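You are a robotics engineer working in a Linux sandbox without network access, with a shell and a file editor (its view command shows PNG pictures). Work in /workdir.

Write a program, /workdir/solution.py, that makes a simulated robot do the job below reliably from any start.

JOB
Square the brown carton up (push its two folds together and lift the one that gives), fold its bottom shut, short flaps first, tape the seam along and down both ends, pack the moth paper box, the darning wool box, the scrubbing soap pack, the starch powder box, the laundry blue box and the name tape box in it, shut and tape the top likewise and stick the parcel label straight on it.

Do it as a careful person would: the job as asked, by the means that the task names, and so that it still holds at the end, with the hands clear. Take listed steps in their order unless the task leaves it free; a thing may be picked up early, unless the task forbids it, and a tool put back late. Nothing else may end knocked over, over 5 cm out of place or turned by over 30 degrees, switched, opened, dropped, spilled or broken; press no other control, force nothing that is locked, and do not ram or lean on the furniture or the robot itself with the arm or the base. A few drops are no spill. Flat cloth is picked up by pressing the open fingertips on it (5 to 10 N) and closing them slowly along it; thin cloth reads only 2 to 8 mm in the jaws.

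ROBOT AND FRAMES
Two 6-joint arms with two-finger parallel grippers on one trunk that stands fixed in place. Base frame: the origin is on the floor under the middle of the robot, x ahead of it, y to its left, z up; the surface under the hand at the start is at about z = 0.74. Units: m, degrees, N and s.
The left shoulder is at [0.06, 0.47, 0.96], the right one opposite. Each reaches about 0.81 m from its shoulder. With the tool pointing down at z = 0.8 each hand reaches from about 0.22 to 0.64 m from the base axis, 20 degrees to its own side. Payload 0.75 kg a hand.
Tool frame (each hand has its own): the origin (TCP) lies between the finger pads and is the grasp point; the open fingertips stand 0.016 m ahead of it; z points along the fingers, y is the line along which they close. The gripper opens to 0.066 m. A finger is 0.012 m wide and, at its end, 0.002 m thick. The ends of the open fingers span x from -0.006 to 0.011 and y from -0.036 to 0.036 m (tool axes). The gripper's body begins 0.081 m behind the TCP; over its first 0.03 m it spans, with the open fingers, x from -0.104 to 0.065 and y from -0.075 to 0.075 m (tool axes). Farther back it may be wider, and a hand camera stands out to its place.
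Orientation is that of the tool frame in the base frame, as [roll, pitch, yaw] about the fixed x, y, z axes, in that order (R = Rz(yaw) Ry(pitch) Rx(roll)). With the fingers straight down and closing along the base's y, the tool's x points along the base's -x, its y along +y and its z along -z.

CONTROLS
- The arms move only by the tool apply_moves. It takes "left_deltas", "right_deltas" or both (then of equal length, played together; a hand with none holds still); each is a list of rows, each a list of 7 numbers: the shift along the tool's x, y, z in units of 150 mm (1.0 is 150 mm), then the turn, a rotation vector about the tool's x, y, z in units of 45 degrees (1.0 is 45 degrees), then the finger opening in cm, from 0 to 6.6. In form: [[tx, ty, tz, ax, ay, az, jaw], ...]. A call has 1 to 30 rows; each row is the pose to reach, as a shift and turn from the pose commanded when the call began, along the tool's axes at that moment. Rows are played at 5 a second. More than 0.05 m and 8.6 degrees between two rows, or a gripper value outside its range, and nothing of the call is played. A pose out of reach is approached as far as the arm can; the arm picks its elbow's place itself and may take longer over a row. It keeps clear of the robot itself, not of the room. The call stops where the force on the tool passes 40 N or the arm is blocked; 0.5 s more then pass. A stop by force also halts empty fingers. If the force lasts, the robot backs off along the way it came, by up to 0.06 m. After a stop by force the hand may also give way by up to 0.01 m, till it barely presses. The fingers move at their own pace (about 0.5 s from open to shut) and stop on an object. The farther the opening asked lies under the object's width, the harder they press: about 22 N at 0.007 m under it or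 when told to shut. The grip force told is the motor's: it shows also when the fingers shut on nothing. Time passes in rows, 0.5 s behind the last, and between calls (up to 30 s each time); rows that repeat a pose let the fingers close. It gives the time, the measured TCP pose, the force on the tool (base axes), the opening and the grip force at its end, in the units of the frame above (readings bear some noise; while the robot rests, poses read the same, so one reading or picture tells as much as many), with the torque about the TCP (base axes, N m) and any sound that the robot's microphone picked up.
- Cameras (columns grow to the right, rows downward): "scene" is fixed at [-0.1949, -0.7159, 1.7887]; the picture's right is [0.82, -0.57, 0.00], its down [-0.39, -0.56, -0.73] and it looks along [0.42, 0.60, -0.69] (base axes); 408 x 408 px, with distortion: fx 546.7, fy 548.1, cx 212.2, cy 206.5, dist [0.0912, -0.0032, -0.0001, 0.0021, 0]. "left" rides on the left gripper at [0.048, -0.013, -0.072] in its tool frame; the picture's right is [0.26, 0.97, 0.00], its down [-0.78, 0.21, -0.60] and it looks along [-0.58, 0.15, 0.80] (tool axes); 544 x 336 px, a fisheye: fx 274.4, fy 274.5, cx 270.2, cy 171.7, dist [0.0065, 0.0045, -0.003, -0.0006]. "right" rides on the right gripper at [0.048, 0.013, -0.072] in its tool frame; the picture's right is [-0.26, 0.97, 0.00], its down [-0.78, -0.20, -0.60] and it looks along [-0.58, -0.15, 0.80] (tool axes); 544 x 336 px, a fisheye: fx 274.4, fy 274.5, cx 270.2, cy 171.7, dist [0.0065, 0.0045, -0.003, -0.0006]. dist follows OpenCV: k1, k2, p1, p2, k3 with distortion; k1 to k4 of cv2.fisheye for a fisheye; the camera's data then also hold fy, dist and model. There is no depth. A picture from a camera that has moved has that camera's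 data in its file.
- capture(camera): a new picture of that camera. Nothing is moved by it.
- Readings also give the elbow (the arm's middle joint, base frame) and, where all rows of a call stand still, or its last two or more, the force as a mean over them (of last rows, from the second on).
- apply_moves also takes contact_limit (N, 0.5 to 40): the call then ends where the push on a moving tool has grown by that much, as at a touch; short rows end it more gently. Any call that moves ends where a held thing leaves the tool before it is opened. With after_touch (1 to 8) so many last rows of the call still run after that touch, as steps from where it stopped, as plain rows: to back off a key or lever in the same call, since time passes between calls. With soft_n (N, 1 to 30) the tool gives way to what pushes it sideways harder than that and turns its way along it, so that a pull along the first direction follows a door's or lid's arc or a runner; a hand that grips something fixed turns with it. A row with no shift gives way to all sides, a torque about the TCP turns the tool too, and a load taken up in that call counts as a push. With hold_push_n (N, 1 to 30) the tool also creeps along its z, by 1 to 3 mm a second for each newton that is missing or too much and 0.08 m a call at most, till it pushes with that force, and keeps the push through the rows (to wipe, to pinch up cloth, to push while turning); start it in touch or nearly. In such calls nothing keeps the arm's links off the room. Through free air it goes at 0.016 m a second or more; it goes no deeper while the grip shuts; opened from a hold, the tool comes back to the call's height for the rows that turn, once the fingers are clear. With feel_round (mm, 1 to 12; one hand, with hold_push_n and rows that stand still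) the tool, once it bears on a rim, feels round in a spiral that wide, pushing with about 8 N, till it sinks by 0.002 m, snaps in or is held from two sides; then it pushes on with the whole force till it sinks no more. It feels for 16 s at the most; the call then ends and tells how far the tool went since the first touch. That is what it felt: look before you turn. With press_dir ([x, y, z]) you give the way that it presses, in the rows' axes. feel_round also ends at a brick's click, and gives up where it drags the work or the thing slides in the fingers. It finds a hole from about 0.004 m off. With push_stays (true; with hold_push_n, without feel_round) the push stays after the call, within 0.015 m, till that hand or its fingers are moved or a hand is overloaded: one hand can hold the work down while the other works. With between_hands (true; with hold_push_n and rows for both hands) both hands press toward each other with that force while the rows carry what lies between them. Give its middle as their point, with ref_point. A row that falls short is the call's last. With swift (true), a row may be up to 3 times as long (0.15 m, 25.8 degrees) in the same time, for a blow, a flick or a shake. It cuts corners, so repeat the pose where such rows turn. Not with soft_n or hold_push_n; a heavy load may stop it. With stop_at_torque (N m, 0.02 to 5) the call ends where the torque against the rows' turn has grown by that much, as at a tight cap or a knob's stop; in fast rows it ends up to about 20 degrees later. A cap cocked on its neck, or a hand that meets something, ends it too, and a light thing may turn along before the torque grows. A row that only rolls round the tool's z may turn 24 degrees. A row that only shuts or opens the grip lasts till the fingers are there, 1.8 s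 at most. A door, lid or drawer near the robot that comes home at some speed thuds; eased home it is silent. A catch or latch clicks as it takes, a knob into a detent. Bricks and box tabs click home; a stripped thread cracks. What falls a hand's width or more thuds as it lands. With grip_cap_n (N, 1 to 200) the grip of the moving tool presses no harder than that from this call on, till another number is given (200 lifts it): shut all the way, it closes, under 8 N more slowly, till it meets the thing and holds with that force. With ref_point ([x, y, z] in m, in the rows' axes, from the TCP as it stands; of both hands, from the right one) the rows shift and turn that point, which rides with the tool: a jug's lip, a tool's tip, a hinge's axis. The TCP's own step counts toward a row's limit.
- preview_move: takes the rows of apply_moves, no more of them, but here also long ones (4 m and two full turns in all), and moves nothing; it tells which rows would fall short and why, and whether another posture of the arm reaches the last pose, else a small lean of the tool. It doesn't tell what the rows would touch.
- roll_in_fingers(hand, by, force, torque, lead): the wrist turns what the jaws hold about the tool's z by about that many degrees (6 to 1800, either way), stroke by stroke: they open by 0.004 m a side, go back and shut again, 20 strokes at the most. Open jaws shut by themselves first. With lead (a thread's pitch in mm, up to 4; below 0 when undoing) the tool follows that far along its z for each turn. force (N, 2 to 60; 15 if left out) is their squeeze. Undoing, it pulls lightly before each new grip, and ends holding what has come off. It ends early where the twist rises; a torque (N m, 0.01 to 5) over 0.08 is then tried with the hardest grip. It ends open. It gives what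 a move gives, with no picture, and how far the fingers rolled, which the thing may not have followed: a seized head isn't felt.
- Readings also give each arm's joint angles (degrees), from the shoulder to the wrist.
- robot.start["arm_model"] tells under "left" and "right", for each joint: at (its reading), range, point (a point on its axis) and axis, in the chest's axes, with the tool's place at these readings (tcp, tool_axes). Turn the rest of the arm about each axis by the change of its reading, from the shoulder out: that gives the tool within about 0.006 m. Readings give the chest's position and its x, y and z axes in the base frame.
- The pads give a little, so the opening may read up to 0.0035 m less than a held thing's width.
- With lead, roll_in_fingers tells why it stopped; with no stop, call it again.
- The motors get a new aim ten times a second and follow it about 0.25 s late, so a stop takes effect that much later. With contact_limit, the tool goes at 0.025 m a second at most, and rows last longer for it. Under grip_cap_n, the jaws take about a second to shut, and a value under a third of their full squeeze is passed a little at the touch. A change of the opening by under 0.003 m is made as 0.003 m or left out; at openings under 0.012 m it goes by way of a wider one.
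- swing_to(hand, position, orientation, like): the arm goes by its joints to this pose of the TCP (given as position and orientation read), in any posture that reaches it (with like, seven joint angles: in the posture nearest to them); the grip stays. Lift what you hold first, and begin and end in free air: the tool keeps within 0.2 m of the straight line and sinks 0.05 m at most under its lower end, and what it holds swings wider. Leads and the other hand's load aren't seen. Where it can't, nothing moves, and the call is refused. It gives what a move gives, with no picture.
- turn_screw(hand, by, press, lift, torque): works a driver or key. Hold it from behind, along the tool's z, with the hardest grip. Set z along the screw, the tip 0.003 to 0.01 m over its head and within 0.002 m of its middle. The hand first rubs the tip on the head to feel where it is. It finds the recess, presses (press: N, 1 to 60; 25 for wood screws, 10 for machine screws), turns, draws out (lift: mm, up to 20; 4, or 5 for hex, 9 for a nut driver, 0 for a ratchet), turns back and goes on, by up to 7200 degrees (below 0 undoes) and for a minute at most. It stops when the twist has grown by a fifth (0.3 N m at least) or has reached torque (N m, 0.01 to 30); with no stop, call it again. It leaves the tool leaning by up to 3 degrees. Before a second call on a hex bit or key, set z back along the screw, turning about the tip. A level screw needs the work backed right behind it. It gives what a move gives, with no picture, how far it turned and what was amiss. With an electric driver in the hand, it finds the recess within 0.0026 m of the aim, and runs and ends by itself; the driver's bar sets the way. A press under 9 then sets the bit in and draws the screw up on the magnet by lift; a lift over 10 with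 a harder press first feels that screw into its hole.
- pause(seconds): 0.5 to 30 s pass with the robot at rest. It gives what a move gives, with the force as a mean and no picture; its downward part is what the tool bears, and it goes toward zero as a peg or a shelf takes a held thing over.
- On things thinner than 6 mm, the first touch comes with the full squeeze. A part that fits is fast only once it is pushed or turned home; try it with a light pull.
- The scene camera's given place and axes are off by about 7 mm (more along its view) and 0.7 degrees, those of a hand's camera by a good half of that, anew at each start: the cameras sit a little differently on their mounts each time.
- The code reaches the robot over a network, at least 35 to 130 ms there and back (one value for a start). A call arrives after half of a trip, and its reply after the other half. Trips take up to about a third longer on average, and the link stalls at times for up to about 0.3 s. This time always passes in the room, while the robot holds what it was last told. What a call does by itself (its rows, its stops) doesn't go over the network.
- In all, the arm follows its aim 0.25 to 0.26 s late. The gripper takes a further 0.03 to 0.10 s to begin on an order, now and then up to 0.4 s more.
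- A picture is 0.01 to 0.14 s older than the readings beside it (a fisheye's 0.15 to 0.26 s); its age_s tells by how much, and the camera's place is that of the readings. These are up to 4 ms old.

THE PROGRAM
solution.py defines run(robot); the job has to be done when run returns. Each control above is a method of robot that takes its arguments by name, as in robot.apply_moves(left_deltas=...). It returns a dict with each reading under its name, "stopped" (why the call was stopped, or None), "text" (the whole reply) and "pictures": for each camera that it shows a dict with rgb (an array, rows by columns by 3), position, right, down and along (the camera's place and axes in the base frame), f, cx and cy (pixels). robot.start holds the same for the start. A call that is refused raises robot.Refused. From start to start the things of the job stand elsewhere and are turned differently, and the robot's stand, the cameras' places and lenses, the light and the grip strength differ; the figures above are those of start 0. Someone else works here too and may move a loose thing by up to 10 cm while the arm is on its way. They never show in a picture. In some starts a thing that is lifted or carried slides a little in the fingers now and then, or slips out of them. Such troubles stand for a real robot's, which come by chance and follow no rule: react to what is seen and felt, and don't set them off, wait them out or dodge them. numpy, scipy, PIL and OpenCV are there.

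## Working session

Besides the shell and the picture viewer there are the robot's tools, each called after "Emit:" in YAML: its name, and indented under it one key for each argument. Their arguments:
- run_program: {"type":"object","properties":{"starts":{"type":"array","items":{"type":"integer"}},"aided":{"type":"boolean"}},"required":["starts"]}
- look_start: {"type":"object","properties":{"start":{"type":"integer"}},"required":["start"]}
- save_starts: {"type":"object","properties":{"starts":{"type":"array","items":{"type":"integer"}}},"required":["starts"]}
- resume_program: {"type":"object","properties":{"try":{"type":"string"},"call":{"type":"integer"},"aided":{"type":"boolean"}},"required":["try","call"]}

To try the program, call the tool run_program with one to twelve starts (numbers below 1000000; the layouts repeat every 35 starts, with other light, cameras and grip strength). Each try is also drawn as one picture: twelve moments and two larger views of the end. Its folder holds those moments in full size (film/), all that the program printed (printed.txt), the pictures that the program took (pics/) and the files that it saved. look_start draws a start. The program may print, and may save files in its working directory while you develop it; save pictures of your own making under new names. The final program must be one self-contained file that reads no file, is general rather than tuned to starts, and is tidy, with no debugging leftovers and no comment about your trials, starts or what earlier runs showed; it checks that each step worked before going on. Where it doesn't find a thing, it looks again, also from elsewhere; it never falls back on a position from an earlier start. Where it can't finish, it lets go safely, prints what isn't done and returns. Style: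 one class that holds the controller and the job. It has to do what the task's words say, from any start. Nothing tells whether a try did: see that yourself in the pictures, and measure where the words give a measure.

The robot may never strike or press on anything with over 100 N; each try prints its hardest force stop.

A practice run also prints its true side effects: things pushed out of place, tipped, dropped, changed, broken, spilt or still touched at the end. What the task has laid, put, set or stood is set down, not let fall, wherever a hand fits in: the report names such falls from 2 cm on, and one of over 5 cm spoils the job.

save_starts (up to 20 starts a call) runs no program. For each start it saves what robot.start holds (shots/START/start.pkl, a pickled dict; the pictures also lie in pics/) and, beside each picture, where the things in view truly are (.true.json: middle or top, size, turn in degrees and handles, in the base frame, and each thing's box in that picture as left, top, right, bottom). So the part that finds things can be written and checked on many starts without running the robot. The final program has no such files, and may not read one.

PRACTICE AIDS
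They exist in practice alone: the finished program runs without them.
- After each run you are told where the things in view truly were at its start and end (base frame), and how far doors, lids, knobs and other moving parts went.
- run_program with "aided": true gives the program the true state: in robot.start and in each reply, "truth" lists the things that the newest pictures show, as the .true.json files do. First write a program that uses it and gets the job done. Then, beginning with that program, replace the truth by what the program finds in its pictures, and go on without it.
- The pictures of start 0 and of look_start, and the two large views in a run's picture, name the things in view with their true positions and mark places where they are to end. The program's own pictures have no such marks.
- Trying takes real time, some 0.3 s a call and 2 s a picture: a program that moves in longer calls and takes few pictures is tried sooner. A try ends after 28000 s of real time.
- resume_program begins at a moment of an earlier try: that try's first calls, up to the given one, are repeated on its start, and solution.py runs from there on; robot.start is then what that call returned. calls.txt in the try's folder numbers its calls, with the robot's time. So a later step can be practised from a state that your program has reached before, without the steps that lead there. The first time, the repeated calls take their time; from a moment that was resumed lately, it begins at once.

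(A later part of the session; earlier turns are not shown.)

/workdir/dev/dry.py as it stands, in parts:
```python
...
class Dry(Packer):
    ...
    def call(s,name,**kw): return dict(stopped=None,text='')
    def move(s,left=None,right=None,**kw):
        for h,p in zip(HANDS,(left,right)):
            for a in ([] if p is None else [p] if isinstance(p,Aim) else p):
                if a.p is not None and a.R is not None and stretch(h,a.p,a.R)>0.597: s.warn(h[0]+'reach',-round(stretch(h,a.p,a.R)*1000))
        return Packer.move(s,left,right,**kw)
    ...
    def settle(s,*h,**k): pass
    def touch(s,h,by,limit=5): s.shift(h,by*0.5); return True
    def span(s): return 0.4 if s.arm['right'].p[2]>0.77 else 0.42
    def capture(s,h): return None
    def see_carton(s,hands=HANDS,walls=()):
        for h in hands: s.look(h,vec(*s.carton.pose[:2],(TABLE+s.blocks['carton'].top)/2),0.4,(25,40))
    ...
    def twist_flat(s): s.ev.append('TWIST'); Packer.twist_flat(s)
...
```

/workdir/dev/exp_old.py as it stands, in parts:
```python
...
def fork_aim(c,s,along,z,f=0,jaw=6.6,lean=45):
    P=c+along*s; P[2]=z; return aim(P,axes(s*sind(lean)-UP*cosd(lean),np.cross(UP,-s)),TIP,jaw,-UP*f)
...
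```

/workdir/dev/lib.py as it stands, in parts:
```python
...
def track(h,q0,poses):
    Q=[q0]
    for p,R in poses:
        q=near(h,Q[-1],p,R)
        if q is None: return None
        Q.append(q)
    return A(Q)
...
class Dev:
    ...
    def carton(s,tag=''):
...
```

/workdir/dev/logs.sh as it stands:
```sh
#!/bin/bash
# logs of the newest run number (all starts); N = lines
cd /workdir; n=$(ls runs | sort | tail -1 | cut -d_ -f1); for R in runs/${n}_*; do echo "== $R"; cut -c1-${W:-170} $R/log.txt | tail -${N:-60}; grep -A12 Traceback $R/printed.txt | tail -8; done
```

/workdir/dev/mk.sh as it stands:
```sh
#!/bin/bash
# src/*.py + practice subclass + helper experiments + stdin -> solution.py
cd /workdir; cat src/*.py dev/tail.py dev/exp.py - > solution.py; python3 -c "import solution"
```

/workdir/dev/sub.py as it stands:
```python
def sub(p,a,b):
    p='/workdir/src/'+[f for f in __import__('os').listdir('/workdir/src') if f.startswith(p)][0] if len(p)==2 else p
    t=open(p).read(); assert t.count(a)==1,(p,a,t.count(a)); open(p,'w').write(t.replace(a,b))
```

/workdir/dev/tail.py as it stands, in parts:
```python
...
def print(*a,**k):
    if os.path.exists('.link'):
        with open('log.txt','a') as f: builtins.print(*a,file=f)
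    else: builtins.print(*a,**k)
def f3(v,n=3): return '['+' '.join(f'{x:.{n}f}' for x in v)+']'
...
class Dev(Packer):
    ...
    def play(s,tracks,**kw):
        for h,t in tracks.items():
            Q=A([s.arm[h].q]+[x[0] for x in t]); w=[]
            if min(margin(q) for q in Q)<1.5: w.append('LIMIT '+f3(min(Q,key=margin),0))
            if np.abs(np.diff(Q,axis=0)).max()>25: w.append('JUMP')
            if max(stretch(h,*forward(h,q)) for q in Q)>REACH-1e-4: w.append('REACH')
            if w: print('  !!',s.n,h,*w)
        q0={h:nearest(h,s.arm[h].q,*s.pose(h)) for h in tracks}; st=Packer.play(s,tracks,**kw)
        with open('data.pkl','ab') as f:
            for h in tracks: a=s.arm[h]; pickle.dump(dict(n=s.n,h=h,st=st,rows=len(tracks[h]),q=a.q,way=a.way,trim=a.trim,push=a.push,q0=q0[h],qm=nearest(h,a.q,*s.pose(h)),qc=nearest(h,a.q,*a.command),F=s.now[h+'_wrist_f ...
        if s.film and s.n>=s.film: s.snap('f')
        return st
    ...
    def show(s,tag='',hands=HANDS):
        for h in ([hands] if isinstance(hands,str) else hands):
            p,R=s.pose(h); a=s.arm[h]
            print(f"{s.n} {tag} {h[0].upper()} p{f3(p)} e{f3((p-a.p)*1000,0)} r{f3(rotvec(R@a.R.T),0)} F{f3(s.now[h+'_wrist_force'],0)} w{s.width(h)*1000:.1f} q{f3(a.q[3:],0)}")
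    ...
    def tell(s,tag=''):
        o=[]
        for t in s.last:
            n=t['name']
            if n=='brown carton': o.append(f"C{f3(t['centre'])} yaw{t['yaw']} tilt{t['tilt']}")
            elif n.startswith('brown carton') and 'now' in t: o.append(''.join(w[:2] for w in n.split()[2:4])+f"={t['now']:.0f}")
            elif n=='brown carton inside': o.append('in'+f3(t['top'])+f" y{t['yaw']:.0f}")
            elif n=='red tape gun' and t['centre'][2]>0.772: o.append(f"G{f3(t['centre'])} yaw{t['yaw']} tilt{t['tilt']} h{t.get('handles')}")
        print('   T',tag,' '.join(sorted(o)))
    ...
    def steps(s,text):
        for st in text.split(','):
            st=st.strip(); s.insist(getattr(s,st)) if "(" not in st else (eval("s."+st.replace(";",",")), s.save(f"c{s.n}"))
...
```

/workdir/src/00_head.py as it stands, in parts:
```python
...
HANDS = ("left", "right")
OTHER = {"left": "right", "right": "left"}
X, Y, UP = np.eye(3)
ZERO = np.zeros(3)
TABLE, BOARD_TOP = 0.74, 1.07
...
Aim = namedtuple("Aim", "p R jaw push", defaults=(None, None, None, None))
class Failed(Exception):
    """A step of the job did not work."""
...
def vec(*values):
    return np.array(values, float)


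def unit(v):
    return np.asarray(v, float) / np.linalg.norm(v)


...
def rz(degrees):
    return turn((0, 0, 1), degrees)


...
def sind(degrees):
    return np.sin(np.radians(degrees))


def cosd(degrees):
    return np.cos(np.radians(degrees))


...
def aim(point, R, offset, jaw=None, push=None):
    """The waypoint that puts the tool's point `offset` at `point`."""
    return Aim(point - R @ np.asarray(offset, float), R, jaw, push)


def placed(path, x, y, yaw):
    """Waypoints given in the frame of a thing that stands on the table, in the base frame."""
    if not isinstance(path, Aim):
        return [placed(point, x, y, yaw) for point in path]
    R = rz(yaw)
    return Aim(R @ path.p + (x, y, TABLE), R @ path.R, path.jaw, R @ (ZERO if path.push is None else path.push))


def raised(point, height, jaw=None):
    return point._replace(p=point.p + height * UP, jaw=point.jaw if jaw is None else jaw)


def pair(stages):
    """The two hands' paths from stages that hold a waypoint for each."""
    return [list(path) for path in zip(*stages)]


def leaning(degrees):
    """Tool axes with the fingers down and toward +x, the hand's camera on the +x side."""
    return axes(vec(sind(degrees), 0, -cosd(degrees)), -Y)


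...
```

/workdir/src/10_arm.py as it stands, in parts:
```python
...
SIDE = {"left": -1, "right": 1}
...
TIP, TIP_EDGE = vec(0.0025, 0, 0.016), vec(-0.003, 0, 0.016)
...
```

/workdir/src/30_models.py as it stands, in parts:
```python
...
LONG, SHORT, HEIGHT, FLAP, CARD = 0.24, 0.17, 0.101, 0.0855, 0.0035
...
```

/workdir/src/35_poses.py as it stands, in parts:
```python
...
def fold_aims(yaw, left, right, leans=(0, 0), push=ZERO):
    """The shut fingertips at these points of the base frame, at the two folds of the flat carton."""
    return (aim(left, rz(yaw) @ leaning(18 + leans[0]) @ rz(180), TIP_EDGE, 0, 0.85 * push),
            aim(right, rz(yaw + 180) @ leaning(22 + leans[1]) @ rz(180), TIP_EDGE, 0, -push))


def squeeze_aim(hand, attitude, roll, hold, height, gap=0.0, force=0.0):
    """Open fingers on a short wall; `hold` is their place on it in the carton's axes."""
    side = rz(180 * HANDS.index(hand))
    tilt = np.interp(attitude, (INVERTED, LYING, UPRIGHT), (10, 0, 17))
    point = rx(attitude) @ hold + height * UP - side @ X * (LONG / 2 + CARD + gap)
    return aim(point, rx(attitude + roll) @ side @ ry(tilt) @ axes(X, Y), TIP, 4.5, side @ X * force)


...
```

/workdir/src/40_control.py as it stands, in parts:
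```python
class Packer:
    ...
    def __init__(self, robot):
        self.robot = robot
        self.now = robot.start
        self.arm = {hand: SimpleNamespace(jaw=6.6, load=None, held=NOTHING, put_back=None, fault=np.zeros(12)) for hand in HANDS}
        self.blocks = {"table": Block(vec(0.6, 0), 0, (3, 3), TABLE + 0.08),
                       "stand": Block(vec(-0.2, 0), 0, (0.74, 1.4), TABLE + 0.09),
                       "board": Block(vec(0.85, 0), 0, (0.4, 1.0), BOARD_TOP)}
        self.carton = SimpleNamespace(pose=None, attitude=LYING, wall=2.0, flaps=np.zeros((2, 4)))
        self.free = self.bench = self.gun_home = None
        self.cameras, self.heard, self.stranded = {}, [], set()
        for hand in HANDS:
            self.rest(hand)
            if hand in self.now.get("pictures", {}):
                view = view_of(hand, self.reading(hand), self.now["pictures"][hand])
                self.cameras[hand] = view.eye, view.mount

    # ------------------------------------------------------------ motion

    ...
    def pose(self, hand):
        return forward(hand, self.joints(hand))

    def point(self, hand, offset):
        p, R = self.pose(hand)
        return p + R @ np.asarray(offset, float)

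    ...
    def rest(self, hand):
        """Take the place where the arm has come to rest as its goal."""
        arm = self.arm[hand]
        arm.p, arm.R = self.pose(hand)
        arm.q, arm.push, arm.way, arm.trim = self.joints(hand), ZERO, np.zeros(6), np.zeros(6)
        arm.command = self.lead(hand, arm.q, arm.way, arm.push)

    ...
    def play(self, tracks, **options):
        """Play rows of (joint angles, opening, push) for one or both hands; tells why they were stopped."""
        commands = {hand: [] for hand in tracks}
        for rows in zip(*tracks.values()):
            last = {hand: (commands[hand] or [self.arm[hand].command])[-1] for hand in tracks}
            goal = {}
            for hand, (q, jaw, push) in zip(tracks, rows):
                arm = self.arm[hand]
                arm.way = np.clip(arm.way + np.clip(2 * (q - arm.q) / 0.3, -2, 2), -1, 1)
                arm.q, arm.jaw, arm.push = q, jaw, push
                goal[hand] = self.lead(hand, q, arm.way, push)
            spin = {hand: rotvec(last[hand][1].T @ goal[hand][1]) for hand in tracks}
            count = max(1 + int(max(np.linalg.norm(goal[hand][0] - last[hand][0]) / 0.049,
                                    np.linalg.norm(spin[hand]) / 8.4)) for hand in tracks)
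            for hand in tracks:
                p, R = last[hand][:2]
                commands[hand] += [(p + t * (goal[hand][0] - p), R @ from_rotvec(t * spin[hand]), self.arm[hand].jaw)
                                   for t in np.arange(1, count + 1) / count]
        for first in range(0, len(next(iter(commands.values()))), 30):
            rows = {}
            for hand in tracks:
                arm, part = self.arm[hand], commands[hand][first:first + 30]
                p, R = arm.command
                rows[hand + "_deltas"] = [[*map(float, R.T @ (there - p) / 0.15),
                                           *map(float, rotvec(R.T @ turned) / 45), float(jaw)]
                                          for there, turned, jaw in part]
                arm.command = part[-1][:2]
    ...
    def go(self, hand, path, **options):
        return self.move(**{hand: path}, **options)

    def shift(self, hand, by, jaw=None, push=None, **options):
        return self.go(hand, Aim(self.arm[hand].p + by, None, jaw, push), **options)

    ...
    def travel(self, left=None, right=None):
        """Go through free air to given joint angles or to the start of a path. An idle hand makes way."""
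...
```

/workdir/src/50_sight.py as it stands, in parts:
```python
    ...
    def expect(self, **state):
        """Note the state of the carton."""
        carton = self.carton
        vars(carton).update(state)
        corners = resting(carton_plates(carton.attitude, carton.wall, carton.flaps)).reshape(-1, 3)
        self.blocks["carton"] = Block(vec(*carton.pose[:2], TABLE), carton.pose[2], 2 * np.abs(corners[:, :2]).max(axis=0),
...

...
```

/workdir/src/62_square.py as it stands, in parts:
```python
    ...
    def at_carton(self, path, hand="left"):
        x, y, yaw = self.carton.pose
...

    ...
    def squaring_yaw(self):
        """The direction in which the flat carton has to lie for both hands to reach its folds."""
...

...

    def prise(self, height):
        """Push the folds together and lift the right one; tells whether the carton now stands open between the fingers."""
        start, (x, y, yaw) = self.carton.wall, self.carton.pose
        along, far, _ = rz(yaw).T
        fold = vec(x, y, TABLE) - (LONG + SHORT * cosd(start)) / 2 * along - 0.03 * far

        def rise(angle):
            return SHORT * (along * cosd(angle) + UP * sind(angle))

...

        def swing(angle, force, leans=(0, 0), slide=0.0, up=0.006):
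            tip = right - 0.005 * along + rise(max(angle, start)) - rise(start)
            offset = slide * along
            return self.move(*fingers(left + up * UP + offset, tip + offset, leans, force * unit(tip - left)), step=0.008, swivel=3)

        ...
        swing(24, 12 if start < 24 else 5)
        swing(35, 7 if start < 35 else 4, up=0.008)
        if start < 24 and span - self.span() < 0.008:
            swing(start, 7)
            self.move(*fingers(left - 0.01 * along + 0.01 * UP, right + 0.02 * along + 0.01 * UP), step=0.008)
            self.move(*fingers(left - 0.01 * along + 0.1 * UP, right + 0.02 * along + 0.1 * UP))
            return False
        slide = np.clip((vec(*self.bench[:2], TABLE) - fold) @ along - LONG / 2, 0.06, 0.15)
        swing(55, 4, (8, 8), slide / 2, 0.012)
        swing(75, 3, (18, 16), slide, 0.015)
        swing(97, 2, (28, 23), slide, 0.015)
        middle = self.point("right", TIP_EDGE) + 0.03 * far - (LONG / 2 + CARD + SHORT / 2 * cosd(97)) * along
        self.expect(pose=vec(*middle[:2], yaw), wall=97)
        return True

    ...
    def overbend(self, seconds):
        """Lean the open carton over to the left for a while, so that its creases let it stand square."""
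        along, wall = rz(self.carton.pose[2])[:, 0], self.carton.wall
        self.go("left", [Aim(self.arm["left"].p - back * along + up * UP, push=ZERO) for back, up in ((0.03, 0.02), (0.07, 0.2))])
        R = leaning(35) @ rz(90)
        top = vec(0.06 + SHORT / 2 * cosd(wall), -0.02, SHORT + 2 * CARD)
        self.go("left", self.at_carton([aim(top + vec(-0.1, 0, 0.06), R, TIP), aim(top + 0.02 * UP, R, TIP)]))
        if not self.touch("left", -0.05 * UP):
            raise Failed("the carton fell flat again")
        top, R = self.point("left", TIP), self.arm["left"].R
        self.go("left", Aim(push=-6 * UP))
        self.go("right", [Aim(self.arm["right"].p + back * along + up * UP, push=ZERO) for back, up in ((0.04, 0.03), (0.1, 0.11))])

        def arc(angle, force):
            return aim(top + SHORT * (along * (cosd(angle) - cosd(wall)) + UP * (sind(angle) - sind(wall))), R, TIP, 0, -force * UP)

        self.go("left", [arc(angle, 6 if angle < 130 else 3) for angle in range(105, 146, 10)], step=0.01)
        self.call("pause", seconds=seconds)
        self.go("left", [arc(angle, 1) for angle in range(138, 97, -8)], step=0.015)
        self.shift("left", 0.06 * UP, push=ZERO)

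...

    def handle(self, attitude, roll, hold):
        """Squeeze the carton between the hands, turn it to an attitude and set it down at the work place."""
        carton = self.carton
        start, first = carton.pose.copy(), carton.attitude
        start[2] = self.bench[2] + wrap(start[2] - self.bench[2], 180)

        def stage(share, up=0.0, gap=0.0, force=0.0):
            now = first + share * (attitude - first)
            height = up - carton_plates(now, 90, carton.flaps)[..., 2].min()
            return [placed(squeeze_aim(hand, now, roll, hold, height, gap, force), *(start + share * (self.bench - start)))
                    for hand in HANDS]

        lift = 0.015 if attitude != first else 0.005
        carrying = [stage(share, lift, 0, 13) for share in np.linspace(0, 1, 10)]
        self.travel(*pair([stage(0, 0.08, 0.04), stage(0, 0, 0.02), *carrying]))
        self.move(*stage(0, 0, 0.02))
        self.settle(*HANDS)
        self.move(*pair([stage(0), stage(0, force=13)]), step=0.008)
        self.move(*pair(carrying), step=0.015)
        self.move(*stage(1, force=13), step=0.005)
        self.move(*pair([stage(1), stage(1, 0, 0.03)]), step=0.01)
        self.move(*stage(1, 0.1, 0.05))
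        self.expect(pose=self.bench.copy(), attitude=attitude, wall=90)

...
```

View /workdir/tmp/m.png

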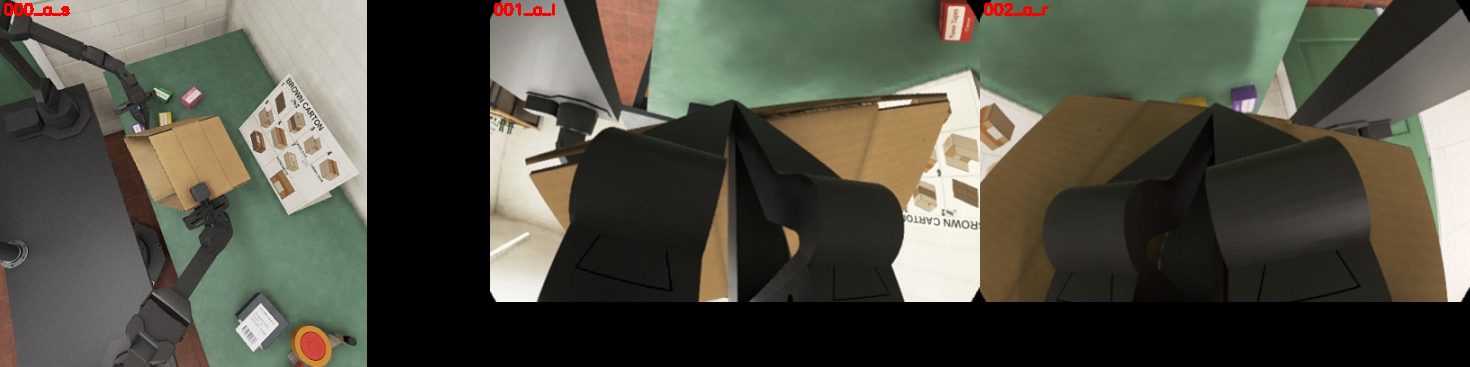

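```bash
cd /workdir
python3 - <<'E'
exec(open('dev/sub.py').read())
sub('62','''        def swing(angle, force, leans=(0, 0), slide=0.0, up=0.006):
            tip = right - 0.005 * along + rise(max(angle, start)) - rise(start)''','''        def swing(angle, force, leans=(0, 0), slide=0.0, up=0.006, down=0.0):
            tip = right - 0.005 * along + rise(max(angle, start)) - rise(start) - down * UP''')
sub('62','''        swing(55, 4, (8, 8), slide / 2, 0.012)
        swing(75, 3, (18, 16), slide, 0.015)
        swing(97, 2, (28, 23), slide, 0.015)
''','''        swing(55, 4, (8, -8), slide / 2, 0.012, 0.002)
        swing(75, 3, (18, -12), slide, 0.015, 0.005)
        swing(95, 2, (28, -12), slide, 0.015, 0.01)
        swing(97, 2, (28, 23), slide, 0.015, 0.012)
''')
sub('62','''        self.go("left", self.at_carton([aim(top + vec(-0.1, 0, 0.06), R, TIP), aim(top + 0.02 * UP, R, TIP)]))
        if not self.touch("left", -0.05 * UP):''','''        way = self.at_carton([aim(top + vec(-0.1, 0, 0.06), R, TIP), aim(top + 0.02 * UP, R, TIP)])
        if self.go("left", way, contact_limit=12) or not self.touch("left", -0.05 * UP):''')
sub('62','"the carton fell flat again"','"the carton did not stay open"')
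E
python3 dev/dry.py square 5 22 6 19 34 | cut -c1-200
dev/mk.sh <<'E'
def trial(robot):
    d=Dev(robot,'067_start5/c100'); d.see_carton(walls=(2, 20, 45, 70, 90)); d.film=121
    t=d.touch
    def touch(h,by,limit=5):
        a=d.pose(OTHER[h])[0]; r=t(h,by,limit); d.call('pause',seconds=1); print('other moved',f3((d.pose(OTHER[h])[0]-a)*1000,1)); return r
    d.touch=touch
    if d.prise(0.002): d.overbend(3)
    d.show()
E
```

```text
5 0s square/prise:r-tape g=-11
22 0s square/prise:r-tape g=-25 prise/swing:r-tape g=-4
6 0s square/prise:r-tape g=-13 prise/swing:r-tape g=-2
19 1s TWIST twist_flat/twist_flat:r-tape g=-31 twist_flat/twist_flat:l-scrubb=0 square/prise:r-tape g=-20
34 0s square/prise:r-tape g=-11 prise/swing:r-tape g=-1
```

Emit:
resume_program:
  try: "067_start5"
  call: 100
  aided: true

```text
start 5: the program ran to its end; ended at 309 s after 41 calls; force stops 0; side effects: none; picture: runs/070_start5/film.png
truly, at the start (base frame, m): brown carton middle [0.403, 0.074, 0.742], turned -79.0 degrees; moth paper box middle [0.477, 0.498, 0.752], turned 127.0 degrees; brown carton inside top [0.359, 0.066, 0.828], turned -79.0 degrees; darning wool box middle [0.687, 0.393, 0.755], turned 31.0 degrees; scrubbing soap pack middle [0.443, 0.347, 0.757], turned 75.0 degrees; starch powder box middle [0.604, 0.106, 0.759], turned -163.0 degrees; laundry blue box middle [0.366, 0.48, 0.755], turned -98.0 degrees; name tape box middle [0.585, 0.244, 0.753], turned 147.0 degrees; parcel label middle [0.446, -0.499, 0.815], turned -71.0 degrees; brown carton front bottom flap middle [0.311, 0.057, 0.742], turned to 0.0 degrees (shut 90.0, open 0.0); brown carton left bottom flap middle [0.308, 0.092, 0.749], turned to 0.0 degrees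 (shut 90.0, open 0.0); brown carton back bottom flap middle [0.342, -0.11, 0.752], turned to 0.0 degrees (shut 90.0, open 0.0); brown carton left wall middle [0.396, 0.109, 0.749], turned to 2.0 degrees (shut 90.0, open 0.0); brown carton back wall middle [0.434, -0.093, 0.752], turned to 178.0 degrees (shut 90.0, open 0.0); brown carton left top flap middle [0.485, 0.125, 0.749], turned to 0.0 degrees (shut 90.0, open 0.0); brown carton front top flap middle [0.495, 0.092, 0.742], turned to 0.0 degrees (shut 90.0, open 0.0)
truly, at the end (base frame, m): moth paper box middle [0.477, 0.498, 0.752], turned 127.0 degrees; brown carton inside top [0.354, 0.132, 0.828], turned -87.0 degrees; darning wool box middle [0.326, 0.336, 0.755], turned 93.0 degrees; scrubbing soap pack middle [0.443, 0.347, 0.757], turned 75.0 degrees; starch powder box middle [0.594, 0.423, 0.759], turned -155.0 degrees; laundry blue box middle [0.366, 0.48, 0.755], turned -98.0 degrees; name tape box middle [0.585, 0.244, 0.753], turned 147.0 degrees; parcel label middle [0.446, -0.499, 0.815], turned -71.0 degrees; brown carton back wall middle [0.406, -0.002, 0.846], turned to 143.9 degrees (shut 90.0, open 0.0); brown carton back top flap middle [0.5, 0.004, 0.846], turned to 0.1 degrees (shut 90.0, open 0.0); brown carton back bottom flap middle [0.312, -0.008, 0.846], turned to 0.0 degrees (shut 90.0, open 0.0); brown carton right wall middle [0.409, -0.055, 0.792], turned to 36.1 degrees (shut 90.0, open 0.0); brown carton right bottom flap middle [0.319, -0.06, 0.792], turned to 0.0 degrees (shut 90.0, open 0.0); brown carton right top flap middle [0.499, -0.049, 0.792], turned to 0.0 degrees (shut 90.0, open 0.0); brown carton left wall middle [0.395, 0.187, 0.795], turned to 36.1 degrees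 (shut 90.0, open 0.0); brown carton front top flap middle [0.492, 0.14, 0.742], turned to 0.2 degrees (shut 90.0, open 0.0)
truly, parts that move: brown carton front bottom flap turns from 90 (shut) to 0 (open) degrees: 0 at the start, 0 to 0 on the way, 0 at the end; brown carton left bottom flap turns from 90 (shut) to 0 (open) degrees: 0 at the start, 0 to 0.4 on the way, 0.4 at the end; brown carton back bottom flap turns from 90 (shut) to 0 (open) degrees: 0 at the start, 0 to 0 on the way, 0 at the end; brown carton left wall turns from 90 (shut) to 0 (open) degrees: 2 at the start, 2 to 98.2 on the way, 36.1 at the end; brown carton back wall turns from 90 (shut) to 0 (open) degrees: 178 at the start, 81.8 to 178 on the way, 143.9 at the end; brown carton left top flap turns from 90 (shut) to 0 (open) degrees: 0 at the start, 0 to 0 on the way, -0 at the end; brown carton front top flap turns from 90 (shut) to 0 (open) degrees: 0 at the start, 0 to 0.2 on the way, 0.2 at the end; brown carton right bottom flap turns from 90 (shut) to 0 (open) degrees: -0 at the start, -0 to -0 on the way, 0 at the end
```

```bash
cd /workdir; N=30 W=200 dev/logs.sh
```

```text
== runs/070_start5
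  carton 104 [0.421 -0.013] -79 wall 2 [0 0 0 0] views 2
   T  babo=0 bato=0 bawa=178 frbo=0 frto=0 in[0.359 0.066 0.828] y-79 lebo=0 leto=0 lewa=2
other moved [0.8 0.1 0.2]
other moved [-0.3 -0.4 0.1]
   T f babo=0 bato=0 bawa=166 frbo=0 frto=0 in[0.362 0.080 0.829] y-79 lebo=0 leto=0 lewa=14
   T f babo=0 bato=0 bawa=156 frbo=0 in[0.363 0.078 0.830] y-79 lebo=0 leto=0 lewa=24 ribo=-0
   T f babo=0 bawa=144 frbo=0 in[0.362 0.077 0.831] y-79 lebo=0 leto=0 lewa=36 ribo=-0 rito=-0
   T f babo=0 bawa=122 frbo=0 in[0.373 0.044 0.835] y-80 lebo=0 leto=0 lewa=58 ribo=-0 rito=-0
   T f babo=0 bato=0 bawa=102 frbo=0 in[0.379 0.014 0.836] y-79 lebo=0 leto=0 lewa=78 rito=-0
   T f babo=0 bawa=83 frbo=0 in[0.379 0.013 0.836] y-79 lebo=0 leto=0 lewa=97 ribo=-0 riwa=97
   T f babo=0 bawa=82 frbo=0 in[0.381 0.014 0.836] y-80 lebo=0 leto=0 lewa=98 ribo=-0 riwa=98
   T f babo=0 bato=0 bawa=116 in[0.354 0.118 0.828] y-86 lebo=0 leto=-0 lewa=64 ribo=0 rito=0
   T f babo=0 bato=0 bawa=119 frto=0 in[0.354 0.123 0.828] y-87 leto=-0 lewa=61 ribo=0 rito=0
   T f babo=0 bato=0 bawa=136 frbo=0 frto=0 in[0.354 0.132 0.828] y-87 leto=-0 lewa=44 ribo=0
other moved [-0.4 -0.1 -0.4]
CRASH Traceback (most recent call last):
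  File "solution.py", line 1860, in run
    try: trial(robot)
  File "solution.py", line 1873, in trial
    if d.prise(0.002): d.overbend(3)
  File "solution.py", line 1364, in overbend
    raise Failed("the carton did not stay open")
<run_path>.Failed: the carton did not stay open
```

```bash
cd /workdir; python3 - <<'E'
exec(open('dev/sub.py').read())
s=open('src/62_square.py').read()
a=s.index('    def prise(self'); b=s.index('    def handle(self')
s=s[:a]+'''    def left_fold(self):
        x, y, yaw = self.carton.pose
        return vec(x, y, TABLE) - (LONG + SHORT * cosd(self.carton.wall)) / 2 * rz(yaw)[:, 0]

    def plant(self):
        """Set the left fingertips on the table below them; gives their place."""
        self.settle(*HANDS)
        self.touch("left", -0.035 * UP)
        place = self.point("left", TIP_EDGE)
        self.go("left", Aim(push=-3 * UP))
        return place

    def span(self):
        return np.linalg.norm(self.point("left", TIP_EDGE) - self.point("right", TIP_EDGE))

    def prise(self, height):
        """Push the folds of the flat carton together and lift the right one, so that it stays a little open."""
        start, yaw = self.carton.wall, self.carton.pose[2]
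        along, far, _ = rz(yaw).T
        fold, fingers = self.left_fold() - 0.03 * far, partial(fold_aims, yaw)

        def rise(angle):
            return SHORT * (along * (cosd(angle) - cosd(start)) + UP * (sind(angle) - sind(start)))

        left, right = fold - 0.008 * along, fold + (LONG + SHORT + 0.01) * along
        self.travel(*pair(fingers(left + up * UP, right + up * UP) for up in (0.1, 0.02)))
        self.move(*fingers(left + 0.02 * UP, right + 0.025 * UP))
        left = self.plant()
        self.touch("right", -0.04 * UP)
        right[2] = self.point("right", TIP_EDGE)[2] + height + SHORT * max(0, sind(start - 3))
        self.shift("right", 0.008 * UP)
        self.go("right", [fingers(left, right - k * along)[1] for k in (0, 0.005)], step=0.004)
        self.settle("right")
        self.go("right", fingers(left, right - 0.022 * along, push=3 * along)[1], step=0.004)
        right[:2] = self.point("right", TIP_EDGE)[:2]
        self.move(Aim(push=13 * along - 3 * UP), fingers(left, right, push=22 * along)[1])
        span, slide = self.span(), 0.0

        def stage(angle, force, leans=(0, 0), share=0.0, up=0.006):
            tip, offset = right - 0.005 * along + rise(angle), share * slide * along
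            return fingers(left + up * UP + offset, tip + offset, leans, force * unit(tip - left))

        def swing(*stages):
            self.move(*pair(stage(*values) for values in stages), step=0.008, swivel=3)

        for leans in ((0, 0), (-10, -10), (8, -10), (8, 8), (-10, 8), (0, 0)):
            swing((start + 12, 22, leans, 0, 0.005))
            if span - self.span() > 0.002:
                break
        swing((24, 12), (35, 7, (0, 0), 0, 0.008))
        if span - self.span() > 0.008:
            slide = np.clip((vec(*self.bench[:2], TABLE) - fold) @ along - LONG / 2, 0.08, 0.15)
            swing((55, 4, (8, -8), 0.5, 0.012), (72, 3, (18, -12), 1, 0.012), (88, 3, (25, -12), 1, 0.012))
            self.call("pause", seconds=2)
            swing((70, 2, (18, -12), 1, 0.012), (50, 2, (8, -8), 1, 0.01), (32, 1, (0, -4), 1, 0.008))
            self.expect(pose=self.carton.pose + (*(slide - 0.01) * along[:2], 0), wall=25)
        swing((max(start, self.carton.wall - 10), 0, (0, 0), 1))
        self.move(*([Aim(self.arm[hand].p + SIDE[hand] * 0.015 * along + up * UP) for up in (0.005, 0.12)] for hand in HANDS))

    def overbend(self, seconds):
        """Raise the right fold till the carton leans to the left, and hold it there so that the creases set."""
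        start, yaw = self.carton.wall, self.carton.pose[2]
        along, fold = rz(yaw)[:, 0], self.left_fold()

        def fork(angles, force=1.0):
            return placed([fork_aim(angle, force) for angle in angles], *fold[:2], yaw)

        stop = fold_aims(yaw, fold - 0.01 * along, ZERO, (18, 0))[0]
        first = fork([start], 0)[0]
        beside = first._replace(p=first.p + 0.045 * along + 0.003 * UP)
        self.travel([raised(stop, 0.1), stop], [raised(beside, 0.08), beside, *fork([max(start, 80), 137])])
        self.move(raised(stop, 0.02), beside)
        fold = self.plant()
        self.go("right", fork(np.linspace(start, max(start, 80), 8)), step=0.008)
        self.go("left", [Aim(self.arm["left"].p - back * along + up * UP, push=ZERO) for back, up in ((0.03, 0.02), (0.12, 0.16))])
        self.go("right", fork(np.linspace(max(start, 80), 137, 8)), step=0.01)
        self.call("pause", seconds=seconds)
        self.go("right", fork(range(130, 89, -8), 0.2), step=0.012)
        self.shift("right", 0.03 * along + 0.06 * UP, push=ZERO)
        self.expect(pose=vec(*(fold + (LONG / 2 + CARD) * along)[:2], yaw), wall=90)

    def square(self):
        heights, seconds = itertools.cycle((0.002, 0.004, 0.0, 0.006, 0.001, 0.003)), 6
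        for _ in range(10):
            self.see_carton(walls=(2, 20, 45, 70, 90))
            if 84 < self.carton.wall < 100:
                return
            if self.carton.wall > 12:
                self.overbend(seconds)
                seconds = min(30, 2 * seconds)
            elif self.squaring_yaw() != self.carton.pose[2]:
                self.twist_flat()
            else:
                self.prise(next(heights))
        raise Failed("the carton does not stay square")

'''+s[b:]
open('src/62_square.py','w').write(s)
sub('35','''def squeeze_aim(''','''def fork_aim(wall, force):
    """The right hand's open fingers astride the right fold; the frame lies at the left fold."""
    lean, jaw = np.interp(wall, (90, 135), (38, 24)), 0.03
    corner = vec(LONG + 2 * CARD * sind(wall) + SHORT * cosd(wall), 0, 2 * CARD + SHORT * sind(wall))
    tips = corner - jaw / 2 * vec(cosd(lean) + 2 * sind(lean) / np.tan(np.radians(max(wall, 90 - lean))), 0, sind(lean))
    push = vec(np.interp(wall, (60, 90), (4, 2)), 0, np.interp(wall, (55, 80), (1.5, 7)))
    return aim(tips, rz(180) @ leaning(lean) @ rz(-90), TIP, 100 * jaw, -force * push)


def squeeze_aim(''')
sub('dev/dry.py','''    def span(s): return 0.4 if s.arm['right'].p[2]>0.77 else 0.42''','''    def span(s): return 0.4 if s.arm['right'].p[2]>0.775 else 0.42''')
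E
python3 dev/dry.py make_room,square,invert 5 22 0 19 34 13 | cut -c1-200; sed -i 's/leaning(lean) @ rz(-90), TIP, 100/leaning(lean) @ rz(90), TIP, 100/' src/35_poses.py; python3 dev/dry.py make_room,square,invert 5 22 0 19 34 13 | cut -c1-200;
```

```text
5 2s tapR darL staL
22 2s tapR scrL RAKE-nam-l50-95 namL
0 2s tapR scrL staL TWIST prise/swing:rreach=-599 square/overbend:rreach=-659
19 2s tapR scrL namL motL TWIST twist_flat/twist_flat:r-tape g=-1
34 2s tapR lauL darL NOTREADY-nam
13 2s tapR scrL namL RAKE-mot-l29-66
5 2s tapR darL staL
22 2s tapR scrL RAKE-nam-l50-95 namL
0 2s tapR scrL staL TWIST prise/swing:rreach=-599 square/overbend:rreach=-655
19 2s tapR scrL namL motL TWIST twist_flat/twist_flat:r-tape g=-1
34 2s tapR lauL darL NOTREADY-nam
13 2s tapR scrL namL RAKE-mot-l29-66
```

```bash
cd /workdir; python3 - <<'E'
exec(open('dev/sub.py').read())
sub('62','span, slide = self.span(), 0.0','span, slide = self.span(), ZERO')
sub('62','rise(angle), share * slide * along','rise(angle), share * slide')
sub('62','''            slide = np.clip((vec(*self.bench[:2], TABLE) - fold) @ along - LONG / 2, 0.08, 0.15)
''','''            slide = vec(*self.bench[:2], TABLE) - LONG / 2 * along - self.left_fold()
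            slide += max(0, 0.08 - slide @ along) * along
''')
sub('62','(*(slide - 0.01) * along[:2], 0)','(*(slide - 0.01 * along)[:2], 0)')
sub('35','leaning(lean) @ rz(90), TIP, 100','leaning(lean) @ rz(-90), TIP, 100')
E
python3 dev/dry.py make_room,square,invert | cut -c1-200; dev/mk.sh <<'E'
def trial(robot):
    d=Dev(robot,'067_start5/c100'); d.film=124; d.square()
E
```

```text
0 2s tapR scrL staL TWIST
1 2s tapR scrL darL staL NOTREADY-nam
2 2s tapR staL RAKE-nam-l43-74 scrL
3 1s tapR
4 1s tapR namL RAKE-mot-l43-104
5 2s tapR darL staL
6 1s tapR NOTREADY-nam
7 2s tapR scrL darL staL namL square/prise:r-tape g=-3
8 1s tapR scrL NOTREADY-mot
9 2s tapR scrL namL
10 2s tapR staL
11 1s tapR
12 1s tapR
13 2s tapR scrL namL RAKE-mot-l29-66
14 5s tapR staL scrL lauL RAKE-mot-l36-88 motL NOTREADY-nam improve/take_item:l-scrubb=-6
15 1s tapR namL NOTREADY-mot
16 1s tapR staL
17 1s tapR scrL
18 2s tapR scrL staL prise/swing:r-tape g=-7 square/prise:r-tape g=-12
19 2s tapR scrL namL motL TWIST twist_flat/twist_flat:r-tape g=-1
20 2s tapR scrL staL RAKE-dar-l15-30
21 2s tapR scrL namL motL staL
22 2s tapR scrL RAKE-nam-l50-95 namL
23 2s tapR scrL
24 1s FAILED there is no room for the tape gun
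25 2s tapR scrL namL NOTREADY-mot
26 1s tapR
27 2s tapR staL TWIST square/prise:r-tape g=-12
28 2s tapR scrL namL TWIST square/prise:r-tape g=-12
29 2s tapR darL NOTREADY-mot
30 2s tapR scrL lauL NOTREADY-sta square/prise:r-tape g=-3
31 1s tapR scrL
32 2s tapR scrL staL NOTREADY-nam
33 2s tapR scrL NOTREADY-dar
34 2s tapR lauL darL NOTREADY-nam prise/swing:r-tape g=-5 square/prise:r-tape g=-9
```

Emit:
resume_program:
  try: "067_start5"
  call: 100
  aided: true

```text
start 5: the program ran to its end; ended at 399 s after 99 calls; force stops 1, the hardest at 40 N; side effects: none; picture: runs/071_start5/film.png
truly, at the start (base frame, m): brown carton middle [0.403, 0.074, 0.742], turned -79.0 degrees; moth paper box middle [0.477, 0.498, 0.752], turned 127.0 degrees; brown carton inside top [0.359, 0.066, 0.828], turned -79.0 degrees; darning wool box middle [0.687, 0.393, 0.755], turned 31.0 degrees; scrubbing soap pack middle [0.443, 0.347, 0.757], turned 75.0 degrees; starch powder box middle [0.604, 0.106, 0.759], turned -163.0 degrees; laundry blue box middle [0.366, 0.48, 0.755], turned -98.0 degrees; name tape box middle [0.585, 0.244, 0.753], turned 147.0 degrees; parcel label middle [0.446, -0.499, 0.815], turned -71.0 degrees; brown carton front bottom flap middle [0.311, 0.057, 0.742], turned to 0.0 degrees (shut 90.0, open 0.0); brown carton left bottom flap middle [0.308, 0.092, 0.749], turned to 0.0 degrees (shut 90.0, open 0.0); brown carton back bottom flap middle [0.342, -0.11, 0.752], turned to 0.0 degrees (shut 90.0, open 0.0); brown carton left wall middle [0.396, 0.109, 0.749], turned to 2.0 degrees (shut 90.0, open 0.0); brown carton back wall middle [0.434, -0.093, 0.752], turned to 178.0 degrees (shut 90.0, open 0.0); brown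 carton left top flap middle [0.485, 0.125, 0.749], turned to 0.0 degrees (shut 90.0, open 0.0); brown carton front top flap middle [0.495, 0.092, 0.742], turned to 0.0 degrees (shut 90.0, open 0.0)
truly, at the end (base frame, m): moth paper box middle [0.477, 0.498, 0.752], turned 127.0 degrees; darning wool box middle [0.328, 0.365, 0.755], turned 96.0 degrees; scrubbing soap pack middle [0.439, 0.376, 0.757], turned 89.0 degrees; starch powder box middle [0.594, 0.423, 0.759], turned -155.0 degrees; laundry blue box middle [0.366, 0.48, 0.755], turned -98.0 degrees; name tape box middle [0.585, 0.244, 0.753], turned 147.0 degrees; parcel label middle [0.446, -0.499, 0.815], turned -71.0 degrees; brown carton right wall middle [0.388, -0.006, 0.829], turned to 92.6 degrees (shut 90.0, open 0.0); brown carton left wall middle [0.37, 0.237, 0.829], turned to 92.6 degrees (shut 90.0, open 0.0); brown carton back wall middle [0.379, 0.119, 0.915], turned to 87.4 degrees (shut 90.0, open 0.0); brown carton right bottom flap middle [0.298, -0.013, 0.828], turned to -0.1 degrees (shut 90.0, open 0.0); brown carton left bottom flap middle [0.28, 0.23, 0.829], turned to 0.0 degrees (shut 90.0, open 0.0); brown carton back bottom flap middle [0.285, 0.113, 0.915], turned to 0.0 degrees (shut 90.0, open 0.0); brown carton right top flap middle [0.477, 0.0, 0.828], turned to -0.1 degrees (shut 90.0, open 0.0); brown carton left top flap middle [0.46, 0.243, 0.829], turned to 0.4 degrees (shut 90.0, open 0.0); brown carton back top flap middle [0.472, 0.126, 0.915], turned to 0.0 degrees (shut 90.0, open 0.0)
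truly, parts that move: brown carton front bottom flap turns from 90 (shut) to 0 (open) degrees: 0 at the start, 0 to 0.1 on the way, 0 at the end; brown carton left bottom flap turns from 90 (shut) to 0 (open) degrees: 0 at the start, 0 to 0 on the way, 0 at the end; brown carton back bottom flap turns from 90 (shut) to 0 (open) degrees: 0 at the start, 0 to 0 on the way, 0 at the end; brown carton left wall turns from 90 (shut) to 0 (open) degrees: 2 at the start, 2 to 135 on the way, 92.6 at the end; brown carton back wall turns from 90 (shut) to 0 (open) degrees: 178 at the start, 45 to 178 on the way, 87.4 at the end; brown carton left top flap turns from 90 (shut) to 0 (open) degrees: 0 at the start, 0 to 0.4 on the way, 0.4 at the end; brown carton front top flap turns from 90 (shut) to 0 (open) degrees: 0 at the start, 0 to 0.2 on the way, 0.1 at the end; brown carton right bottom flap turns from 90 (shut) to 0 (open) degrees: -0 at the start, -0.1 to -0 on the way, -0.1 at the end
```

```bash
cd /workdir; N=60 W=200 dev/logs.sh | sed -E 's/ (ba|fr|le|ri)(bo|to)=-?[0-9]+//g'
```

```text
== runs/071_start5
  carton 104 [0.420 -0.013] -79 wall 2 [0 0 0 0] views 2
   T  bawa=178 in[0.359 0.066 0.828] y-79 lewa=2
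   T f bawa=142 in[0.348 -0.015 0.833] y-81 lewa=38
   T f bawa=160 in[0.348 -0.014 0.832] y-81 lewa=20
   T f bawa=160 in[0.347 -0.012 0.828] y-81 lewa=20
   T f bawa=160 in[0.347 -0.012 0.828] y-81 lewa=20
   T f bawa=160 in[0.347 -0.012 0.828] y-81 lewa=20
  carton 136 [0.405 -0.088] -81 wall 21 [0 0 0 0] views 2
   T  bawa=160 in[0.347 -0.012 0.828] y-81 lewa=20 riwa=20
   T f bawa=160 in[0.347 -0.012 0.828] y-81 lewa=20
   T f bawa=160 in[0.347 -0.012 0.828] y-81 lewa=20 riwa=20
   T f bawa=160 in[0.347 -0.012 0.828] y-81 lewa=20 riwa=20
   T f bawa=160 in[0.347 -0.012 0.828] y-81 lewa=20 riwa=20
   T f bawa=160 in[0.347 -0.012 0.828] y-81 lewa=20 riwa=20
   T f bawa=160 in[0.347 -0.012 0.828] y-81 lewa=20 riwa=20
   T f bawa=160 in[0.347 -0.012 0.828] y-81 lewa=20 riwa=20
   T f bawa=103 in[0.347 -0.006 0.829] y-80 lewa=77 riwa=77
  >> 154 stopped in row 5 (right hand): the held thing left the tool; the commanded pose is now the measured one
   T f bawa=123 lewa=57 riwa=57
  >> 156 stopped in row 21 (right hand): the arm was blocked (hand on something outside); the commanded pose is now the measured one
   T f bawa=116 in[0.354 0.093 0.829] y-71 lewa=64 riwa=64
   T f bawa=151 in[0.335 0.105 0.828] y-84 lewa=29 riwa=29
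   T f bawa=151 in[0.335 0.105 0.828] y-84 lewa=29 riwa=29
   T f bawa=151 in[0.335 0.105 0.828] y-84 lewa=29 riwa=29
   T f C[0.379 0.110 0.742] yaw-84.0 tilt0 bawa=151 in[0.335 0.105 0.828] y-84 lewa=29 riwa=29
  carton 168 [0.388 0.033] -84 wall 30 [0 0 0 0] views 2
   T  C[0.379 0.110 0.742] yaw-84.0 tilt0 bawa=151 in[0.335 0.105 0.828] y-84 lewa=29
   T f C[0.379 0.110 0.742] yaw-84.0 tilt0 bawa=151 in[0.335 0.105 0.828] y-84 lewa=29
   T f C[0.379 0.110 0.742] yaw-84.0 tilt0 bawa=151 in[0.335 0.105 0.828] y-84 lewa=29
   T f C[0.379 0.110 0.742] yaw-84.0 tilt0 bawa=151 in[0.335 0.105 0.828] y-84 lewa=29
   T f C[0.379 0.110 0.742] yaw-84.0 tilt0 bawa=151 in[0.335 0.105 0.828] y-84 lewa=29
   T f C[0.379 0.110 0.742] yaw-84.0 tilt0 bawa=151 in[0.335 0.105 0.828] y-84 lewa=29
   T f C[0.379 0.110 0.742] yaw-84.0 tilt0 bawa=151 in[0.335 0.105 0.828] y-84 lewa=29
   T f C[0.379 0.110 0.742] yaw-84.0 tilt0 bawa=151 in[0.335 0.105 0.828] y-84 lewa=29
   T f C[0.381 0.119 0.742] yaw-83.0 tilt0 bawa=104 in[0.337 0.113 0.828] y-83 lewa=76 riwa=76
  >> 185 stopped in row 5 (right hand): the held thing left the tool; the commanded pose is now the measured one
   T f C[0.373 0.168 0.745] yaw-84.0 tilt2 bawa=122 in[0.328 0.166 0.832] y-84 lewa=58
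  !! 186 right REACH
  >> 187 stopped in row 22 (right hand): the force on the tool passed its limit at 40 N (the readings are from after the stop); the commanded pose is now the m
   T f C[0.391 0.119 0.755] yaw-83.0 tilt6 bawa=45 in[0.347 0.104 0.841] y-83 lewa=135 riwa=135
  !! 189 right REACH
   T f C[0.379 0.112 0.742] yaw-86.0 tilt0 bawa=85 in[0.335 0.108 0.829] y-86 lewa=95 riwa=95
   T f C[0.379 0.111 0.742] yaw-86.0 tilt0 bawa=87 in[0.335 0.108 0.828] y-86 lewa=93 riwa=93
   T f C[0.379 0.111 0.742] yaw-86.0 tilt0 bawa=87 in[0.335 0.108 0.828] y-86 lewa=93 riwa=93
   T f bawa=87 in[0.335 0.108 0.828] y-86 lewa=93 riwa=93
  carton 199 [0.381 0.112] -86 wall 92 [0 0 0 0] views 2
   T  bawa=87 lewa=93 riwa=93
```

```bash
cd /workdir; python3 - <<'E'
exec(open('dev/sub.py').read())
sub('40','''        commands = {hand: [] for hand in tracks}
        for rows in zip(*tracks.values()):''','''        commands, origins = {hand: [] for hand in tracks}, []
        for index, rows in enumerate(zip(*tracks.values())):''')
sub('40','''            for hand in tracks:
                p, R = last[hand][:2]''','''            origins += [index] * count
            for hand in tracks:
                p, R = last[hand][:2]''')
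sub('40','''range(0, len(next(iter(commands.values()))), 30)''','''range(0, len(origins), 30)''')
sub('40','''                    self.rest(hand)
                return stopped
''','''                    self.rest(hand)
                if "held thing" in stopped and not any(len(self.arm[hand].held) for hand in tracks):
                    done = max(1, origins[first + int(re.search(r"row (\\d+)", reply["text"])[1]) - 1])
                    return self.play({hand: track[done:] for hand, track in tracks.items()}, **options)
                return stopped
''')
sub('35','(38, 24)), 0.03','(38, 24)), 0.066')
sub('62','first.p + 0.045 * along + 0.003 * UP','first.p + 0.04 * along + 0.005 * UP')
sub('62','''        self.go("right", fork(np.linspace(start, max(start, 80), 8)), step=0.008)
''','''        if self.go("right", fork(np.linspace(start, max(start, 80), 8)), step=0.008):
            raise Failed("the carton does not give")
''')
sub('dev/tail.py','''        for h,t in tracks.items():
            Q=''','''        for h,t in tracks.items():
            if not t: return None
            Q=''')
sub('dev/tail.py','''            elif n.startswith('brown carton') and 'now' in t: o''','''            elif n.startswith('brown carton') and 'now' in t and (abs(t['now'])>3 or 'wall' in n): o''')
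E
python3 dev/dry.py make_room,square,invert 0 5 13 19 34| cut -c1-200; dev/mk.sh <<'E'
def trial(robot):
    d=Dev(robot,'067_start5/c100'); d.steps("square,invert,fold_flaps,tape,set_upright,flare,pack,fold_flaps,tape,stick_label,return_gun,finish")
E
```

```text
0 2s tapR scrL staL TWIST square/overbend:r-tape g=-2
5 2s tapR darL staL
13 2s tapR scrL namL RAKE-mot-l29-66 square/overbend:r-tape g=-9
19 3s tapR scrL namL motL TWIST twist_flat/twist_flat:r-tape g=-1 square/overbend:r-tape g=-2
34 2s tapR lauL darL NOTREADY-nam prise/swing:r-tape g=-5 square/prise:r-tape g=-9
```

Emit:
resume_program:
  try: "067_start5"
  call: 100
  aided: true

```text
start 5: the program ran to its end; ended at 1651 s after 381 calls; force stops 1, the hardest at 48 N; side effects: post darn on the floor; picture: runs/072_start5/film.png
truly, at the start (base frame, m): brown carton middle [0.403, 0.074, 0.742], turned -79.0 degrees; moth paper box middle [0.477, 0.498, 0.752], turned 127.0 degrees; brown carton inside top [0.359, 0.066, 0.828], turned -79.0 degrees; darning wool box middle [0.687, 0.393, 0.755], turned 31.0 degrees; scrubbing soap pack middle [0.443, 0.347, 0.757], turned 75.0 degrees; starch powder box middle [0.604, 0.106, 0.759], turned -163.0 degrees; laundry blue box middle [0.366, 0.48, 0.755], turned -98.0 degrees; name tape box middle [0.585, 0.244, 0.753], turned 147.0 degrees; parcel label middle [0.446, -0.499, 0.815], turned -71.0 degrees; brown carton front bottom flap middle [0.311, 0.057, 0.742], turned to 0.0 degrees (shut 90.0, open 0.0); brown carton left bottom flap middle [0.308, 0.092, 0.749], turned to 0.0 degrees (shut 90.0, open 0.0); brown carton back bottom flap middle [0.342, -0.11, 0.752], turned to 0.0 degrees (shut 90.0, open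 0.0); brown carton left wall middle [0.396, 0.109, 0.749], turned to 2.0 degrees (shut 90.0, open 0.0); brown carton back wall middle [0.434, -0.093, 0.752], turned to 178.0 degrees (shut 90.0, open 0.0); brown carton left top flap middle [0.485, 0.125, 0.749], turned to 0.0 degrees (shut 90.0, open 0.0); brown carton front top flap middle [0.495, 0.092, 0.742], turned to 0.0 degrees (shut 90.0, open 0.0)
truly, at the end (base frame, m): brown carton middle [0.341, 0.469, 0.742], turned -96.0 degrees; moth paper box middle [0.514, 0.51, 0.752], turned 86.0 degrees; brown carton inside top [0.297, 0.474, 0.828], turned -96.0 degrees; scrubbing soap pack middle [0.454, 0.625, 0.757], turned 83.0 degrees; starch powder box middle [0.594, 0.423, 0.759], turned -155.0 degrees; laundry blue box middle [0.404, 0.629, 0.755], turned -97.0 degrees; name tape box middle [0.585, 0.244, 0.753], turned 147.0 degrees; parcel label middle [0.446, -0.499, 0.815], turned -71.0 degrees; brown carton right wall middle [0.319, 0.268, 0.764], turned to 15.3 degrees (shut 90.0, open 0.0); brown carton back wall middle [0.323, 0.306, 0.79], turned to 164.7 degrees (shut 90.0, open 0.0); brown carton right bottom flap middle [0.229, 0.279, 0.765], turned to 1.0 degrees (shut 90.0, open 0.0); brown carton back bottom flap middle [0.23, 0.317, 0.791], turned to -1.0 degrees (shut 90.0, open 0.0); brown carton right top flap middle [0.408, 0.258, 0.765], turned to 1.2 degrees (shut 90.0, open 0.0); brown carton back top flap middle [0.416, 0.296, 0.791], turned to -0.8 degrees (shut 90.0, open 0.0); brown carton left wall middle [0.346, 0.508, 0.768], turned to 15.3 degrees (shut 90.0, open 0.0); brown carton left top flap middle [0.435, 0.498, 0.769], turned to -1.2 degrees (shut 90.0, open 0.0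)
truly, parts that move: brown carton front bottom flap turns from 90 (shut) to 0 (open) degrees: 0 at the start, 0 to 0.1 on the way, 0 at the end; brown carton left bottom flap turns from 90 (shut) to 0 (open) degrees: 0 at the start, 0 to 0.1 on the way, 0.1 at the end; brown carton back bottom flap turns from 90 (shut) to 0 (open) degrees: 0 at the start, -7 to 1.1 on the way, -1 at the end; brown carton left wall turns from 90 (shut) to 0 (open) degrees: 2 at the start, 2 to 93.1 on the way, 15.3 at the end; brown carton back wall turns from 90 (shut) to 0 (open) degrees: 178 at the start, 86.9 to 178 on the way, 164.7 at the end; brown carton left top flap turns from 90 (shut) to 0 (open) degrees: 0 at the start, -1.3 to 1.4 on the way, -1.2 at the end; brown carton front top flap turns from 90 (shut) to 0 (open) degrees: 0 at the start, 0 to 2.4 on the way, 2.1 at the end; brown carton right bottom flap turns from 90 (shut) to 0 (open) degrees: -0 at the start, -0.4 to 4 on the way, 1 at the end
```

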